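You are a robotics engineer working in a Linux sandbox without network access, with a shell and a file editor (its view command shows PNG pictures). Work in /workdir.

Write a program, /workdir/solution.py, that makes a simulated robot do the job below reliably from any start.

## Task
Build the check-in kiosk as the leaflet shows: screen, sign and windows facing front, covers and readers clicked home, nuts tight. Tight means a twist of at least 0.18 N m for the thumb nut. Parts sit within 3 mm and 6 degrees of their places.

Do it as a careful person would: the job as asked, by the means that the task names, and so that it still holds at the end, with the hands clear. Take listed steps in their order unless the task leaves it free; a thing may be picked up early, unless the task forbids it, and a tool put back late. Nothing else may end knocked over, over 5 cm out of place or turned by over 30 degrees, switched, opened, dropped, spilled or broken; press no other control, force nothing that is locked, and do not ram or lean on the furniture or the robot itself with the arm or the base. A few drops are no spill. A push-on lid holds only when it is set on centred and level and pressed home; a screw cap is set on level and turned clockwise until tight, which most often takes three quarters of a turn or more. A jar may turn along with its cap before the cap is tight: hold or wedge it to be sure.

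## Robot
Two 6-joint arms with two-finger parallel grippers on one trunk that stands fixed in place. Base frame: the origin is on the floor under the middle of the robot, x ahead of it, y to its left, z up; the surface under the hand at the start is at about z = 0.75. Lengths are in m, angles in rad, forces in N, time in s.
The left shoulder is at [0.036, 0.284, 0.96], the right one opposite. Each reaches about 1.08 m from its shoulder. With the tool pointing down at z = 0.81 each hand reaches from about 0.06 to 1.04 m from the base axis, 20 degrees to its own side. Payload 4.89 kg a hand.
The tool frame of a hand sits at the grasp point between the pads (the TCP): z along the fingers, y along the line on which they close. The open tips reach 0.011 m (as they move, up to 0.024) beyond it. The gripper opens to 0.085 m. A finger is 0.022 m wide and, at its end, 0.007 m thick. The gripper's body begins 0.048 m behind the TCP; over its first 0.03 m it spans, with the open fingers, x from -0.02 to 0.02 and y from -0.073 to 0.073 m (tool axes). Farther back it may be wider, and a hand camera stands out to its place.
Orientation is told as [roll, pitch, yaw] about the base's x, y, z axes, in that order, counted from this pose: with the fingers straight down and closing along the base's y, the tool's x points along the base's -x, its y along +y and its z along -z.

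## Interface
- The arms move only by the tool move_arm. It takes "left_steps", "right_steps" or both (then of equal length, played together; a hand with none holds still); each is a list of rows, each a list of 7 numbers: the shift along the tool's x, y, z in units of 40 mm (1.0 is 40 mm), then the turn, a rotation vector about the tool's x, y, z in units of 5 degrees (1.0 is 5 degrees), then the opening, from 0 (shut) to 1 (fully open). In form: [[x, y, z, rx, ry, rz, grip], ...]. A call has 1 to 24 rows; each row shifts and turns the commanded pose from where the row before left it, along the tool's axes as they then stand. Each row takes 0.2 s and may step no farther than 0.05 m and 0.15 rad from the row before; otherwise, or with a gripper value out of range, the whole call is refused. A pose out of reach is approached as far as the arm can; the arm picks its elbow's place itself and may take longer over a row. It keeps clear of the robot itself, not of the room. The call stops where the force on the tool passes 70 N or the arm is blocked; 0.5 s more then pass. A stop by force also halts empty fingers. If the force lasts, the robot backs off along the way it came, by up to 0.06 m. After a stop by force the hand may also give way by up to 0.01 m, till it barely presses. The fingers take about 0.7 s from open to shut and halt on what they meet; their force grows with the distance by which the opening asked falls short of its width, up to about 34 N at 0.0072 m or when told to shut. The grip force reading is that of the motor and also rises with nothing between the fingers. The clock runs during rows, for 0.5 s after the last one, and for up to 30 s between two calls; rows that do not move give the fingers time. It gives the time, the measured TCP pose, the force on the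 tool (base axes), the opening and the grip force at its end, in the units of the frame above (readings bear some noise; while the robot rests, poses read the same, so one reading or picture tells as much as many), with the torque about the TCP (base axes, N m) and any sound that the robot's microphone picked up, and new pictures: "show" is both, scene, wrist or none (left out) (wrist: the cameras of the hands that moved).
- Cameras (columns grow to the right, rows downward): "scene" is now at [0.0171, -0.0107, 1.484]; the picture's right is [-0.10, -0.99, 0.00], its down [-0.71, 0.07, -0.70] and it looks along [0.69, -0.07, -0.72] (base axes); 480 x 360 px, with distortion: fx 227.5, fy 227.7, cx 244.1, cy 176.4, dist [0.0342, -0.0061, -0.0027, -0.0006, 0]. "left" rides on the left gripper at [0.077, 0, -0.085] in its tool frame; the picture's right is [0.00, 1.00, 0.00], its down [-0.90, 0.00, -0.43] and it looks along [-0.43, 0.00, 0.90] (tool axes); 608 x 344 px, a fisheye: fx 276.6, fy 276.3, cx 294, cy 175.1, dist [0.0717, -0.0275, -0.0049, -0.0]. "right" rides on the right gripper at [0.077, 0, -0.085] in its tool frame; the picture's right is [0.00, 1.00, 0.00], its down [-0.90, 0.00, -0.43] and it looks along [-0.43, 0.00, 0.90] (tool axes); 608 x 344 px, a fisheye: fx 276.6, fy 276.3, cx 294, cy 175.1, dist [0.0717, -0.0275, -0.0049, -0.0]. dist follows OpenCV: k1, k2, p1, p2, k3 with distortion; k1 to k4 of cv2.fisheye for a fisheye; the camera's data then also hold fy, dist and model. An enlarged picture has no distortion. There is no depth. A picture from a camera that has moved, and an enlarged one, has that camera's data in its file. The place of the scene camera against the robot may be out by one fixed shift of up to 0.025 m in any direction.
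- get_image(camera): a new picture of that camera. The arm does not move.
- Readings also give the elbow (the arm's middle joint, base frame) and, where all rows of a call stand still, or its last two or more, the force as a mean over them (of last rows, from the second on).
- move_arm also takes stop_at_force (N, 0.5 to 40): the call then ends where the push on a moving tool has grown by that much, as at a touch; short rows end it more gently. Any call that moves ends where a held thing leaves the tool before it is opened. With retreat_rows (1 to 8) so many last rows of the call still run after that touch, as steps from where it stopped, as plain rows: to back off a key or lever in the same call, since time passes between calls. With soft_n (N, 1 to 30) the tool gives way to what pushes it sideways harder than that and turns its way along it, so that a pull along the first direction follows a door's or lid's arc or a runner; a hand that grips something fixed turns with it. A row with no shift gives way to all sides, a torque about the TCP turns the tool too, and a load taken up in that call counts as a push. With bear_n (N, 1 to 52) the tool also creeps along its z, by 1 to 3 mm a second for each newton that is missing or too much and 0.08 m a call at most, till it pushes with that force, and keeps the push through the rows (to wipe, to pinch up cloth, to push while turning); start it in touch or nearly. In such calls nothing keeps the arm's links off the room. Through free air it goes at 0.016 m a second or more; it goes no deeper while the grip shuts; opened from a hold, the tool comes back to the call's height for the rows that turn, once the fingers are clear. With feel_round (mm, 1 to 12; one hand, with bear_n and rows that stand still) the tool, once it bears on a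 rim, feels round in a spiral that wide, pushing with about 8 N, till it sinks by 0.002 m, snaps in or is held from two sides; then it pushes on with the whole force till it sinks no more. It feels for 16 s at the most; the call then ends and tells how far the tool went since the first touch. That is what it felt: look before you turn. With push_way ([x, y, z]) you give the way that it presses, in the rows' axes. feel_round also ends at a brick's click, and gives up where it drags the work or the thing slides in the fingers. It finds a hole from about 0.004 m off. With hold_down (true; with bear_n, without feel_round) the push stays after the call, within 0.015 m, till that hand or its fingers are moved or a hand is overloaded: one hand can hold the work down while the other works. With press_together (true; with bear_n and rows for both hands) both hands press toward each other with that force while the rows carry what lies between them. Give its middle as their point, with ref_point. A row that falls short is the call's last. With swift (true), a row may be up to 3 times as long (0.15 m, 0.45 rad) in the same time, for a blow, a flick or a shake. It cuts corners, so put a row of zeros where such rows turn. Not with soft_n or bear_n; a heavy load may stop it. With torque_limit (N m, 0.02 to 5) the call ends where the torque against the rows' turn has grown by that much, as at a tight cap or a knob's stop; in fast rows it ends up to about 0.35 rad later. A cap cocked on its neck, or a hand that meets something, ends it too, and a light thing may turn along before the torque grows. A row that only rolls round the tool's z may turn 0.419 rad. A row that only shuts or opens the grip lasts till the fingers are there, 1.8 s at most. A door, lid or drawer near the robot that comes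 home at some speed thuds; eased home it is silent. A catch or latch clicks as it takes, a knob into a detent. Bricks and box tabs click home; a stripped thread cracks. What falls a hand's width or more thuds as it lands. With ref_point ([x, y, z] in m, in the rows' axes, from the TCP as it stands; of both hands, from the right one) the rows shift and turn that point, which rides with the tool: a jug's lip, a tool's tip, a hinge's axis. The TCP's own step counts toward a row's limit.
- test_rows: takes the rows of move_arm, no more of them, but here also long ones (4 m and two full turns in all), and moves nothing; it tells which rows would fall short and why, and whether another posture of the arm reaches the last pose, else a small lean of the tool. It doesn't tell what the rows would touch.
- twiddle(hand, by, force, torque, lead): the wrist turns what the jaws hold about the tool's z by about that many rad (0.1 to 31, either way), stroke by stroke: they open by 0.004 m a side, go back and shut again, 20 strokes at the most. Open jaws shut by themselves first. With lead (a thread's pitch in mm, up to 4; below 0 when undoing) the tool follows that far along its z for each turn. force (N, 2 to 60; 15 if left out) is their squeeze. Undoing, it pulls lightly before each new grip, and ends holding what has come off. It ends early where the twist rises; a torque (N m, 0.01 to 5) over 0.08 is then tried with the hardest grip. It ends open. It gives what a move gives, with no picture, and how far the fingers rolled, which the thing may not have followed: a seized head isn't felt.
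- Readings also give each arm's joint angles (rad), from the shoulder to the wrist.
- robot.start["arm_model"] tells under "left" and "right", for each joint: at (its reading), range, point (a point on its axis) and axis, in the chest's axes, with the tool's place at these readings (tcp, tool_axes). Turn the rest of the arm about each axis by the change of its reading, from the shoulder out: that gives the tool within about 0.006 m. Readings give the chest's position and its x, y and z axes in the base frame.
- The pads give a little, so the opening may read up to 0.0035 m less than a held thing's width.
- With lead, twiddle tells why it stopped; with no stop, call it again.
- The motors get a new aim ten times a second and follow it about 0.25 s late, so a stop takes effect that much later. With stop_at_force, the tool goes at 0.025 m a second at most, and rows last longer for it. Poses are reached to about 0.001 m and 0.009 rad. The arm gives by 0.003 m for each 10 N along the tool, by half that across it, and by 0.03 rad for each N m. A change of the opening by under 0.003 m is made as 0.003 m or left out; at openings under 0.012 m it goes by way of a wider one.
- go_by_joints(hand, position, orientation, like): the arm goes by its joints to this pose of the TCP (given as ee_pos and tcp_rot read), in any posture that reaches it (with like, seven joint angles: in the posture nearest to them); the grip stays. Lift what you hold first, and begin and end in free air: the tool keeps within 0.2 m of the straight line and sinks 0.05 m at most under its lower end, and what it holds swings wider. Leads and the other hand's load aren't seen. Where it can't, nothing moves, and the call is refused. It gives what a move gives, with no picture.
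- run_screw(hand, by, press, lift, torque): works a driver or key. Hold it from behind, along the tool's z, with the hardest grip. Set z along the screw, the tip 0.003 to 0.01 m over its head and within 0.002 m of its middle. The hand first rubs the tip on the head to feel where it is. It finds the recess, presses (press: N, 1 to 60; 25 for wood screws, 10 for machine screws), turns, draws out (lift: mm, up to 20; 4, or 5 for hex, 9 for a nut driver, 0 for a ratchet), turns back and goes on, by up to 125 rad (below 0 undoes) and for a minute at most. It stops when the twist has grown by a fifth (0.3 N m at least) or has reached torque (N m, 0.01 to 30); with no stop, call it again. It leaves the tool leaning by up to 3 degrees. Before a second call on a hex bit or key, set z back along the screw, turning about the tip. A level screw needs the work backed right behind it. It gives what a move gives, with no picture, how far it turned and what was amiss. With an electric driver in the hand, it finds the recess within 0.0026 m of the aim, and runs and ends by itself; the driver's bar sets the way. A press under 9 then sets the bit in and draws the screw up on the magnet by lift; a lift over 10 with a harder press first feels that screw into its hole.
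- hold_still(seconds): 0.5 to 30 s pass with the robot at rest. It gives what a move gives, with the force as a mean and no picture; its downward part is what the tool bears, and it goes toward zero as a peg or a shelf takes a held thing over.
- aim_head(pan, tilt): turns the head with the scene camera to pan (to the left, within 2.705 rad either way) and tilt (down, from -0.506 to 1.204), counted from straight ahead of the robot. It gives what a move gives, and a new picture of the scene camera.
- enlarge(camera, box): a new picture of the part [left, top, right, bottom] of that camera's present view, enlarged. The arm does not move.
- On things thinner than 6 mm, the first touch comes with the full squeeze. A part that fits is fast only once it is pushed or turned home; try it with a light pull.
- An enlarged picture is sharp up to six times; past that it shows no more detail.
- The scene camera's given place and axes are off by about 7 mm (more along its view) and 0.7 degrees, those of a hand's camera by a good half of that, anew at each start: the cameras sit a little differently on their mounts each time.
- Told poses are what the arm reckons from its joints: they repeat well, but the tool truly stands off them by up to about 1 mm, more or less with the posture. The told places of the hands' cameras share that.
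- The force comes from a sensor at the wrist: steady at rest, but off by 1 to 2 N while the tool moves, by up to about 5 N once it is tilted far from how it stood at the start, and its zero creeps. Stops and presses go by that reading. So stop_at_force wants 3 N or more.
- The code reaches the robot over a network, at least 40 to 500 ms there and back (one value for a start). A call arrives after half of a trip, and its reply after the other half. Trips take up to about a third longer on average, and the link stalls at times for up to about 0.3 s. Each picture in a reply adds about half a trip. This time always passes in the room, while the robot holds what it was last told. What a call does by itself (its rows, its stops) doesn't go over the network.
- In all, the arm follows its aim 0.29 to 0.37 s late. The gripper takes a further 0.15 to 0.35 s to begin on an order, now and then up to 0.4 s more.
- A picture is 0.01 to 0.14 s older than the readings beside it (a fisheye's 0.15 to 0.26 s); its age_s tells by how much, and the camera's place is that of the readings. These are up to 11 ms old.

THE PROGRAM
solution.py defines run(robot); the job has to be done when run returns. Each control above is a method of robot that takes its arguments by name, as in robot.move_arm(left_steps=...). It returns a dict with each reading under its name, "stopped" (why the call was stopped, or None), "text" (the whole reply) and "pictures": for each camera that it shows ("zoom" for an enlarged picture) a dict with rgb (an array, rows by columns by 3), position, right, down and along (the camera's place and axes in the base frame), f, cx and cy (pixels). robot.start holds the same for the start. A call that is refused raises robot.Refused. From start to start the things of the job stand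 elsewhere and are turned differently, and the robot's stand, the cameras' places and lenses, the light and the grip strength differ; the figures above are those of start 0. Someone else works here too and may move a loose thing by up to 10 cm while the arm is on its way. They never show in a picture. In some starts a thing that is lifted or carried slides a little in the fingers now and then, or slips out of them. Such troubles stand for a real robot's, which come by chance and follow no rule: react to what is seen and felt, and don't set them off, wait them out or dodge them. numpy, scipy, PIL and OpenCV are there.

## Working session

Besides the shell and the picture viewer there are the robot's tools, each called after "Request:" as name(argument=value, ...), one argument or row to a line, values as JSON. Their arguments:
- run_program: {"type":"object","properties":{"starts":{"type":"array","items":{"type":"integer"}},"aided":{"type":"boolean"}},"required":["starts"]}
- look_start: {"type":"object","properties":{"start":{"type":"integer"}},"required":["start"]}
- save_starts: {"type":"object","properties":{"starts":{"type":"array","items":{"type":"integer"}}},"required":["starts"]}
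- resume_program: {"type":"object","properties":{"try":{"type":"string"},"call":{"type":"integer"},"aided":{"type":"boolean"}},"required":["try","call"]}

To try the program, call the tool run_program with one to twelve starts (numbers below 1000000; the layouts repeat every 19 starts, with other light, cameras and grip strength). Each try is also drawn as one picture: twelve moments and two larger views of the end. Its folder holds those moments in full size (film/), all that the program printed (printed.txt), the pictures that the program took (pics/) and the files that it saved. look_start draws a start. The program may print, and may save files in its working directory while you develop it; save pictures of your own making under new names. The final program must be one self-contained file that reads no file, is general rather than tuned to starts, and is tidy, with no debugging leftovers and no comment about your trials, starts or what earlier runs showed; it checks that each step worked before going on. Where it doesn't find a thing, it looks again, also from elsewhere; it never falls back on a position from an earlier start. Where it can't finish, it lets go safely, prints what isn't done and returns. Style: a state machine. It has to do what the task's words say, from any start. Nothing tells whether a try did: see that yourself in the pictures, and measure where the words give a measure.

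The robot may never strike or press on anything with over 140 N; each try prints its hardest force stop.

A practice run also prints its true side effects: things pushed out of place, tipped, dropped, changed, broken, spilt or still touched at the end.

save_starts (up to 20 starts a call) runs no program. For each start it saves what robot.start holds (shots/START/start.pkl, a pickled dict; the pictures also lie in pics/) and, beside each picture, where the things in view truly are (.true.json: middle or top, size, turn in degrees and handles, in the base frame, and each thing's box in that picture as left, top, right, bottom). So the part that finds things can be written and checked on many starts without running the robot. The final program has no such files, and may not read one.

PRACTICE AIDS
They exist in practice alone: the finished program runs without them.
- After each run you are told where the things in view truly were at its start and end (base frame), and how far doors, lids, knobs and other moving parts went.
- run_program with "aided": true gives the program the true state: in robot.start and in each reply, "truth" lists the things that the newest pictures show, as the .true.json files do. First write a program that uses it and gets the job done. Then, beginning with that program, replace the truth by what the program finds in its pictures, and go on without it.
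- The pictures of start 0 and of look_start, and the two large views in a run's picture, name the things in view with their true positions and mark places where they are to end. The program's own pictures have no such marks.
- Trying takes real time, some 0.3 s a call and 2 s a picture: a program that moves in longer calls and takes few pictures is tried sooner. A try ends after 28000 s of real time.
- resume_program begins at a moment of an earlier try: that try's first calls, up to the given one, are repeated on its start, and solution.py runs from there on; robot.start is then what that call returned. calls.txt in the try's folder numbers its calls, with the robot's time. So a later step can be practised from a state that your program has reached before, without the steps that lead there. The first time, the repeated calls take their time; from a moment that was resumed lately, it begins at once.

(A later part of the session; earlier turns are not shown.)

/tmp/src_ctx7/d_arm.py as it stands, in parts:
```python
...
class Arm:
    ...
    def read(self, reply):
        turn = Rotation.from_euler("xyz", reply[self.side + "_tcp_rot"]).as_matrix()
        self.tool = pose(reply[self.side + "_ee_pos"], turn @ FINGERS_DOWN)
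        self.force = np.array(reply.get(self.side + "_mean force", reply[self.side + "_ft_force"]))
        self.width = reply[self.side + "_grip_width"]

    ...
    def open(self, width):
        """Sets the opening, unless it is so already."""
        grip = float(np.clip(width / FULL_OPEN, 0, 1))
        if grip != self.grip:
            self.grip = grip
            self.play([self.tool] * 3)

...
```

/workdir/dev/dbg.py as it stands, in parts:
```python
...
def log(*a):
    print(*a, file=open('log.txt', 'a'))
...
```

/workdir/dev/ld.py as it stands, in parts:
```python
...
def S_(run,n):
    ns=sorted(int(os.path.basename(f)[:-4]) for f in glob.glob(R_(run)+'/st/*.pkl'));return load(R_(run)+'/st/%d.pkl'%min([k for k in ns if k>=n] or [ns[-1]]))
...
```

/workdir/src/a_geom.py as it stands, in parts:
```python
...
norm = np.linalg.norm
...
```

Request:
resume_program(
  try="038_start39",
  call=379,
  aided=true,
)

```text
start 39: the program ran to its end; ended at 928 s after 50 calls; force stops 0; side effects: none; picture: runs/044_start39/film.png
truly, at the start (base frame, m): kiosk base middle [0.702, 0.069, 0.772], turned -95.0 degrees; ballast block middle [0.523, -0.026, 0.765], turned 16.0 degrees; ballast block middle [0.632, -0.41, 0.769], turned 46.0 degrees; power pack middle [0.478, -0.299, 0.765], turned 73.0 degrees; frame post middle [0.715, 0.458, 0.845], turned -90.0 degrees; frame post middle [0.715, 0.266, 0.845], turned -90.0 degrees; tablet sill middle [0.6, 0.362, 0.767], turned -90.0 degrees; check-in tablet middle [0.78, 0.362, 0.811], turned -90.0 degrees; frame rail middle [0.653, 0.362, 0.769], turned -90.0 degrees; header sign middle [0.715, 0.362, 0.782], turned -90.0 degrees; label roll middle [0.51, -0.101, 0.764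], turned -46.0 degrees; stylus holder middle [0.72, -0.113, 0.77], turned -18.0 degrees; stylus middle [0.767, -0.187, 0.806], turned -90.0 degrees; ballast cover middle [0.535, 0.362, 0.777], turned -90.0 degrees; thumb nut middle [0.543, -0.222, 0.766], turned -90.0 degrees; thumb nut middle [0.543, -0.302, 0.766], turned -90.0 degrees
truly, at the end (base frame, m): kiosk base middle [0.702, 0.069, 0.772], turned -95.0 degrees; ballast block middle [0.776, 0.134, 0.779], turned 85.0 degrees; ballast block middle [0.764, -0.006, 0.779], turned 85.0 degrees; power pack middle [0.77, 0.064, 0.779], turned 85.0 degrees; frame post middle [0.694, -0.022, 0.85], turned 85.0 degrees; frame post middle [0.709, 0.161, 0.85], turned -95.0 degrees; tablet sill middle [0.702, 0.07, 0.8], turned 85.0 degrees; check-in tablet middle [0.701, 0.07, 0.86], turned -95.0 degrees; frame rail middle [0.653, 0.362, 0.769], turned -90.0 degrees; header sign middle [0.715, 0.362, 0.782], turned -90.0 degrees; label roll middle [0.51, -0.101, 0.764], turned -46.0 degrees; stylus holder middle [0.663, -0.096, 0.761], turned 10.0 degrees; stylus middle [0.767, -0.187, 0.806], turned -90.0 degrees; ballast cover middle [0.77, 0.064, 0.782], turned 85.0 degrees; thumb nut middle [0.543, -0.222, 0.766], turned -90.0 degrees; thumb nut middle [0.543, -0.302, 0.766], turned -90.0 degrees
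[]
['drop tablet'] []
END t=927 real=62 cpu=7
```

Request:
resume_program(
  try="038_start39",
  call=379,
  aided=true,
)

```text
start 39: the program ran to its end; ended at 927 s after 50 calls; force stops 0; side effects: none; picture: runs/045_start39/film.png
truly, at the start (base frame, m): kiosk base middle [0.702, 0.069, 0.772], turned -95.0 degrees; ballast block middle [0.523, -0.026, 0.765], turned 16.0 degrees; ballast block middle [0.632, -0.41, 0.769], turned 46.0 degrees; power pack middle [0.478, -0.299, 0.765], turned 73.0 degrees; frame post middle [0.715, 0.458, 0.845], turned -90.0 degrees; frame post middle [0.715, 0.266, 0.845], turned -90.0 degrees; tablet sill middle [0.6, 0.362, 0.767], turned -90.0 degrees; check-in tablet middle [0.78, 0.362, 0.811], turned -90.0 degrees; frame rail middle [0.653, 0.362, 0.769], turned -90.0 degrees; header sign middle [0.715, 0.362, 0.782], turned -90.0 degrees; label roll middle [0.51, -0.101, 0.764], turned -46.0 degrees; stylus holder middle [0.72, -0.113, 0.77], turned -18.0 degrees; stylus middle [0.767, -0.187, 0.806], turned -90.0 degrees; ballast cover middle [0.535, 0.362, 0.777], turned -90.0 degrees; thumb nut middle [0.543, -0.222, 0.766], turned -90.0 degrees; thumb nut middle [0.543, -0.302, 0.766], turned -90.0 degrees
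truly, at the end (base frame, m): kiosk base middle [0.702, 0.069, 0.772], turned -95.0 degrees; frame post middle [0.695, -0.022, 0.85], turned 86.0 degrees; frame post middle [0.71, 0.161, 0.85], turned -95.0 degrees; tablet sill middle [0.702, 0.07, 0.8], turned 85.0 degrees; check-in tablet middle [0.702, 0.07, 0.86], turned -94.0 degrees; frame rail middle [0.653, 0.362, 0.769], turned -90.0 degrees; header sign middle [0.715, 0.362, 0.782], turned -90.0 degrees; label roll middle [0.51, -0.101, 0.764], turned -46.0 degrees; stylus holder middle [0.663, -0.096, 0.761], turned 10.0 degrees; ballast cover middle [0.77, 0.064, 0.782], turned 85.0 degrees; thumb nut middle [0.543, -0.222, 0.766], turned -90.0 degrees; thumb nut middle [0.543, -0.302, 0.766], turned -90.0 degrees; printer cover middle [0.689, -0.262, 0.779], turned -90.0 degrees; card reader middle [0.688, -0.18, 0.784], turned -87.0 degrees; ticket scanner middle [0.799, -0.369, 0.773], turned 6.0 degrees; check-in kiosk leaflet middle [0.976, 0.054, 0.883], turned -83.0 degrees
[]
['drop tablet'] []
END t=927 real=63 cpu=7
```

Request:
resume_program(
  try="038_start39",
  call=379,
  aided=true,
)

```text
start 39: the program ran to its end; ended at 928 s after 50 calls; force stops 0; side effects: none; picture: runs/046_start39/film.png
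truly, at the start (base frame, m): kiosk base middle [0.702, 0.069, 0.772], turned -95.0 degrees; ballast block middle [0.523, -0.026, 0.765], turned 16.0 degrees; ballast block middle [0.632, -0.41, 0.769], turned 46.0 degrees; power pack middle [0.478, -0.299, 0.765], turned 73.0 degrees; frame post middle [0.715, 0.458, 0.845], turned -90.0 degrees; frame post middle [0.715, 0.266, 0.845], turned -90.0 degrees; tablet sill middle [0.6, 0.362, 0.767], turned -90.0 degrees; check-in tablet middle [0.78, 0.362, 0.811], turned -90.0 degrees; frame rail middle [0.653, 0.362, 0.769], turned -90.0 degrees; header sign middle [0.715, 0.362, 0.782], turned -90.0 degrees; label roll middle [0.51, -0.101, 0.764], turned -46.0 degrees; stylus holder middle [0.72, -0.113, 0.77], turned -18.0 degrees; stylus middle [0.767, -0.187, 0.806], turned -90.0 degrees; ballast cover middle [0.535, 0.362, 0.777], turned -90.0 degrees; thumb nut middle [0.543, -0.222, 0.766], turned -90.0 degrees; thumb nut middle [0.543, -0.302, 0.766], turned -90.0 degrees
truly, at the end (base frame, m): kiosk base middle [0.702, 0.069, 0.772], turned -95.0 degrees; frame post middle [0.695, -0.022, 0.85], turned 85.0 degrees; frame post middle [0.71, 0.161, 0.85], turned -95.0 degrees; tablet sill middle [0.702, 0.07, 0.8], turned 85.0 degrees; check-in tablet middle [0.702, 0.069, 0.86], turned -95.0 degrees; frame rail middle [0.653, 0.362, 0.769], turned -90.0 degrees; header sign middle [0.715, 0.362, 0.782], turned -90.0 degrees; label roll middle [0.51, -0.101, 0.764], turned -46.0 degrees; stylus holder middle [0.663, -0.096, 0.761], turned 10.0 degrees; ballast cover middle [0.77, 0.064, 0.782], turned 85.0 degrees; thumb nut middle [0.543, -0.222, 0.766], turned -90.0 degrees; thumb nut middle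 [0.543, -0.302, 0.766], turned -90.0 degrees; printer cover middle [0.689, -0.262, 0.779], turned -90.0 degrees; card reader middle [0.688, -0.18, 0.784], turned -87.0 degrees; ticket scanner middle [0.799, -0.369, 0.773], turned 6.0 degrees; check-in kiosk leaflet middle [0.976, 0.054, 0.883], turned -83.0 degrees
[]
['drop tablet'] []
END t=927 real=63 cpu=7
```

Request:
resume_program(
  try="038_start39",
  call=379,
  aided=true,
)

```text
start 39: the program ran to its end; ended at 964 s after 68 calls; force stops 0; side effects: none; picture: runs/047_start39/film.png
truly, at the start (base frame, m): kiosk base middle [0.702, 0.069, 0.772], turned -95.0 degrees; ballast block middle [0.523, -0.026, 0.765], turned 16.0 degrees; ballast block middle [0.632, -0.41, 0.769], turned 46.0 degrees; power pack middle [0.478, -0.299, 0.765], turned 73.0 degrees; frame post middle [0.715, 0.458, 0.845], turned -90.0 degrees; frame post middle [0.715, 0.266, 0.845], turned -90.0 degrees; tablet sill middle [0.6, 0.362, 0.767], turned -90.0 degrees; check-in tablet middle [0.78, 0.362, 0.811], turned -90.0 degrees; frame rail middle [0.653, 0.362, 0.769], turned -90.0 degrees; header sign middle [0.715, 0.362, 0.782], turned -90.0 degrees; label roll middle [0.51, -0.101, 0.764], turned -46.0 degrees; stylus holder middle [0.72, -0.113, 0.77], turned -18.0 degrees; stylus middle [0.767, -0.187, 0.806], turned -90.0 degrees; ballast cover middle [0.535, 0.362, 0.777], turned -90.0 degrees; thumb nut middle [0.543, -0.222, 0.766], turned -90.0 degrees; thumb nut middle [0.543, -0.302, 0.766], turned -90.0 degrees
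truly, at the end (base frame, m): kiosk base middle [0.702, 0.069, 0.772], turned -95.0 degrees; frame post middle [0.694, -0.022, 0.85], turned 85.0 degrees; frame post middle [0.709, 0.161, 0.85], turned -95.0 degrees; tablet sill middle [0.702, 0.07, 0.8], turned 85.0 degrees; check-in tablet middle [0.702, 0.07, 0.86], turned -94.0 degrees; frame rail middle [0.653, 0.362, 0.769], turned -90.0 degrees; header sign middle [0.715, 0.362, 0.782], turned -90.0 degrees; label roll middle [0.51, -0.101, 0.764], turned -46.0 degrees; stylus holder middle [0.663, -0.096, 0.761], turned 10.0 degrees; ballast cover middle [0.77, 0.064, 0.782], turned 85.0 degrees; thumb nut middle [0.543, -0.222, 0.766], turned -90.0 degrees; thumb nut middle [0.543, -0.302, 0.766], turned -90.0 degrees; printer cover middle [0.689, -0.262, 0.779], turned -90.0 degrees; card reader middle [0.688, -0.18, 0.784], turned -87.0 degrees; ticket scanner middle [0.799, -0.369, 0.773], turned 6.0 degrees; check-in kiosk leaflet middle [0.976, 0.054, 0.883], turned -83.0 degrees
[]
['drop tablet'] []
END t=964 real=86 cpu=9
```

Request:
resume_program(
  try="038_start39",
  call=379,
  aided=true,
)

```text
start 39: the program ran to its end; ended at 928 s after 50 calls; force stops 0; side effects: none; picture: runs/048_start39/film.png
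truly, at the start (base frame, m): kiosk base middle [0.702, 0.069, 0.772], turned -95.0 degrees; ballast block middle [0.523, -0.026, 0.765], turned 16.0 degrees; ballast block middle [0.632, -0.41, 0.769], turned 46.0 degrees; power pack middle [0.478, -0.299, 0.765], turned 73.0 degrees; frame post middle [0.715, 0.458, 0.845], turned -90.0 degrees; frame post middle [0.715, 0.266, 0.845], turned -90.0 degrees; tablet sill middle [0.6, 0.362, 0.767], turned -90.0 degrees; check-in tablet middle [0.78, 0.362, 0.811], turned -90.0 degrees; frame rail middle [0.653, 0.362, 0.769], turned -90.0 degrees; header sign middle [0.715, 0.362, 0.782], turned -90.0 degrees; label roll middle [0.51, -0.101, 0.764], turned -46.0 degrees; stylus holder middle [0.72, -0.113, 0.77], turned -18.0 degrees; stylus middle [0.767, -0.187, 0.806], turned -90.0 degrees; ballast cover middle [0.535, 0.362, 0.777], turned -90.0 degrees; thumb nut middle [0.543, -0.222, 0.766], turned -90.0 degrees; thumb nut middle [0.543, -0.302, 0.766], turned -90.0 degrees
truly, at the end (base frame, m): kiosk base middle [0.702, 0.069, 0.772], turned -95.0 degrees; frame post middle [0.694, -0.022, 0.85], turned 85.0 degrees; frame post middle [0.71, 0.161, 0.85], turned -95.0 degrees; tablet sill middle [0.702, 0.07, 0.8], turned 85.0 degrees; check-in tablet middle [0.702, 0.069, 0.86], turned -95.0 degrees; frame rail middle [0.653, 0.362, 0.769], turned -90.0 degrees; header sign middle [0.715, 0.362, 0.782], turned -90.0 degrees; label roll middle [0.51, -0.101, 0.764], turned -46.0 degrees; stylus holder middle [0.663, -0.096, 0.761], turned 10.0 degrees; ballast cover middle [0.77, 0.064, 0.782], turned 85.0 degrees; thumb nut middle [0.543, -0.222, 0.766], turned -90.0 degrees; thumb nut middle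 [0.543, -0.302, 0.766], turned -90.0 degrees; printer cover middle [0.689, -0.262, 0.779], turned -90.0 degrees; card reader middle [0.688, -0.18, 0.784], turned -87.0 degrees; ticket scanner middle [0.799, -0.369, 0.773], turned 6.0 degrees; check-in kiosk leaflet middle [0.976, 0.054, 0.883], turned -83.0 degrees
[]
['drop tablet'] []
END t=928 real=65 cpu=7
```

```bash
cd /workdir; for r in runs/04[4-8]_start39; do echo $r; grep -v "^    #\|follow" $r/log.txt | cut -c1-120 | head -14; done
```

```text
runs/044_start39
    DROPPED at [0.779 0.362 0.92 ]
379 CARRY 
382 LOOK [-0.6  0.3 -0.1] [ 0.  -0.   0.2]
389 PLAN left cost 0.2 w 9 tilt 0 0 final True
389 APPROACH [-0.1  0.1  0. ] [-0.  -0.  -0.1]
392 GRASP 
395 LIFT 
396 CARRY 
398 ALIGN  base [-0.3  0.   0.3] [-0.1 -0.  -0. ]
406 THREAD 
419 PRESS 
424 RELEASE 
    in_place True [-0.2  0.2 -0.1] [ 0.1 -0.1 -0. ]
426 CHECK  base [-0.   0.1 -0.1] [-0.  -0.   0.1]
runs/045_start39
    DROPPED at [0.78  0.362 0.898]
379 CARRY 
382 LOOK [ 0.8 -0.9  0.1] [ 0.  -0.   0.2]
389 PLAN left cost 0.2 w 9 tilt 0 0 final True
389 APPROACH [-0.5  0.2  0.3] [-0.  -0.  -0.3]
392 GRASP 
395 LIFT 
396 CARRY 
398 ALIGN  base [-0.3 -0.4  0.3] [-0. -0. -0.]
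406 THREAD 
419 PRESS 
424 RELEASE 
    in_place True [ 0.3  0.1 -0.1] [ 0.1 -0.1  0.1]
426 CHECK  base [-0.1  0.2 -0. ] [-0.   0.   0.1]
runs/046_start39
    DROPPED at [0.78  0.361 0.954]
379 CARRY 
382 LOOK [-0.2  0.1  0.1] [ 0.1 -0.   0.2]
389 PLAN left cost 0.2 w 9 tilt 0 0 final True
389 APPROACH [-0.4  0.1  0.2] [-0.  -0.  -0.3]
392 GRASP 
395 LIFT 
396 CARRY 
398 ALIGN  base [-0.7 -0.5  0.4] [-0.1 -0.   0.1]
406 THREAD 
419 PRESS 
424 RELEASE 
    in_place True [-0.  -0.4 -0.1] [ 0.  -0.2 -0. ]
426 CHECK  base [ 0.2  0.4 -0.1] [-0.   0.  -0.2]
runs/047_start39
    DROPPED at [0.779 0.361 0.952]
379 CARRY 
382 LOOK [-0.9  0.1  0.1] [ 0.  -0.   0.1]
389 PLAN left cost 0.2 w 9 tilt 0 0 final True
389 APPROACH [ 0.1  0.  -0. ] [-0.  0. -0.]
392 GRASP 
395 LIFT 
396 CARRY 
398 ALIGN  base [-0.1 -0.5  0.1] [-0.1 -0.1 -0. ]
406 THREAD 
437 PRESS 
442 RELEASE 
    in_place True [ 0.3  0.2 -0.1] [ 0.1 -0.1  0.2]
444 CHECK  base [0.  0.2 0.1] [-0. -0. -0.]
runs/048_start39
    DROPPED at [0.78  0.361 0.898]
379 CARRY 
382 LOOK [-0.1 -0.8 -0. ] [ 0.  -0.   0.1]
389 PLAN left cost 0.2 w 9 tilt 0 0 final True
389 APPROACH [-0.   0.1  0. ] [-0.   0.  -0.1]
392 GRASP 
395 LIFT 
396 CARRY 
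398 ALIGN  base [ 0.  -0.3  0.1] [-0.1 -0.   0. ]
406 THREAD 
419 PRESS 
424 RELEASE 
    in_place True [ 0.2  0.1 -0.3] [0.3 0.1 0.3]
426 CHECK  base [-0.4  0.3  0. ] [-0.   0.  -0.1]
```

```bash
cd /workdir; cat > /tmp/a.py <<'E'
exec(open('/workdir/dev/ld.py').read())
tot=0;tries=0
for r in sorted(glob.glob('runs/0[1-4]*')):
    f=r+'/log.txt'
    if not os.path.exists(f): continue
    L=open(f).read().splitlines();run=os.path.basename(r);n_l=sum(l.split()[1]=='CARRY' for l in L if l[0].isdigit());tot+=n_l;tries+=n_l>12
    for i,l in enumerate(L):
        if 'left the tool' in l:
            n=int(l.split()[0][1:])
            try:
                job,st=S_(run,n);a=job.arm;p=a.tool[:3,3]
                print(run,n,st.name,job.place.kind.name,'from pick',((p-job.move.pick[:3,3])*1e3).round(),'to put',round(norm((p-job.move.put[:3,3])[:2])*1e3),l.split('w=')[1][:8])
            except Exception as e: print(run,n,e)
print(tot,tries)
E
OMP_NUM_THREADS=1 python /tmp/a.py
```

```text
019_start0 113 CARRY power pack from pick [-6. 10. 44.] to put 162 0.0 stop
019_start0 295 CARRY sill from pick [ 0.  0. 45.] to put 513 0.0 stop
019_start0 406 SEARCH thumb nut from pick [ -0.   0. 126.] to put 330 0.0 stop
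019_start2 340 SEARCH thumb nut from pick [ 11.  11. 211.] to put 326 0.0 stop
019_start3 114 CARRY power pack from pick [-0. -0. 45.] to put 335 50.4 sto
019_start3 273 SEARCH post from pick [ -56. -461.  199.] to put 66 0.0 stop
019_start7 363 SEARCH thumb nut from pick [ -0.   0. 112.] to put 323 0.0 stop
021_start15 658 CARRY printer cover from pick [-23. 158. 225.] to put 238 0.0 15 (
022_start8 379 CARRY rail from pick [-0.  0. 37.] to put 290 0.0 6 (l
026_start13 174 CARRY ballast block from pick [121.  78.  78.] to put 117 0.0 8 (r
026_start13 321 CARRY ballast block from pick [-0.  0. 46.] to put 232 39.6 7 (
026_start13 366 PLAN ballast cover from pick [-13. -33. 126.] to put 349 0.0 3 (l
026_start13 875 CARRY orange reader from pick [-0.  0. 45.] to put 255 0.0 7 (r
026_start16 289 PLAN ballast cover from pick [ -9. -36. 126.] to put 324 0.0 3 (l
032_start19 114 CARRY power pack from pick [77. 44. 76.] to put 74 0.0 7 (r
032_start27 173 CARRY ballast block from pick [21. 84. 79.] to put 197 0.0 7 (r
032_start27 533 LOOK sign from pick [ 0. -0. 44.] to put 290 0.0 7 (l
032_start27 664 CARRY orange reader from pick [ 35. -18.  63.] to put 0 0.0 20 (
033_start19 296 CARRY post from pick [-117. -332.   68.] to put 115 0.0 15 (
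033_start29 518 CARRY rail from pick [  4. -29. 210.] to put 261 0.0 10 (
037_start21 206 LOOK ballast cover from pick [-0.  0. 45.] to put 399 33.1 8 (
037_start21 431 CARRY rail from pick [  0.  -0. 120.] to put 301 0.0 4 (l
037_start21 444 CARRY rail from pick [  0.  -1. 148.] to put 300 0.0 5 (l
037_start25 519 CARRY sign from pick [ -0.  -5. 201.] to put 463 2.7 9 (l
038_start39 236 LOOK ballast cover from pick [-0. -0. 44.] to put 380 34.6 7 (
038_start41 115 CARRY power pack from pick [279. 185.  56.] to put 2 0.0 18 (
038_start45 220 CARRY ballast cover from pick [ 20. -46.  69.] to put 335 26.9 5 (
038_start56 452 LOOK rail from pick [ 0. -0. 35.] to put 83 0.0 5 (r
787 29
```

```bash
cd /workdir; ls; wc -l src/*.py; cat dev.sh build.sh; ls runs | tail -5
```

```text
__pycache__
build.sh
dev
dev.sh
mont.py
pics
runs
shots
show.py
solution.py
src
start0
v
   258 src/a_geom.py
   243 src/b_models.py
   469 src/c_vision.py
   169 src/d_arm.py
   134 src/e_bench.py
   439 src/f_plan.py
   632 src/g_task.py
  2344 total
cd /workdir; cat src/*.py dev/dbg.py > solution.py; echo "$1" >> solution.py; python -m py_compile solution.py
cat /workdir/src/*.py > /workdir/solution.py
044_start39
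045_start39
046_start39
047_start39
048_start39
```

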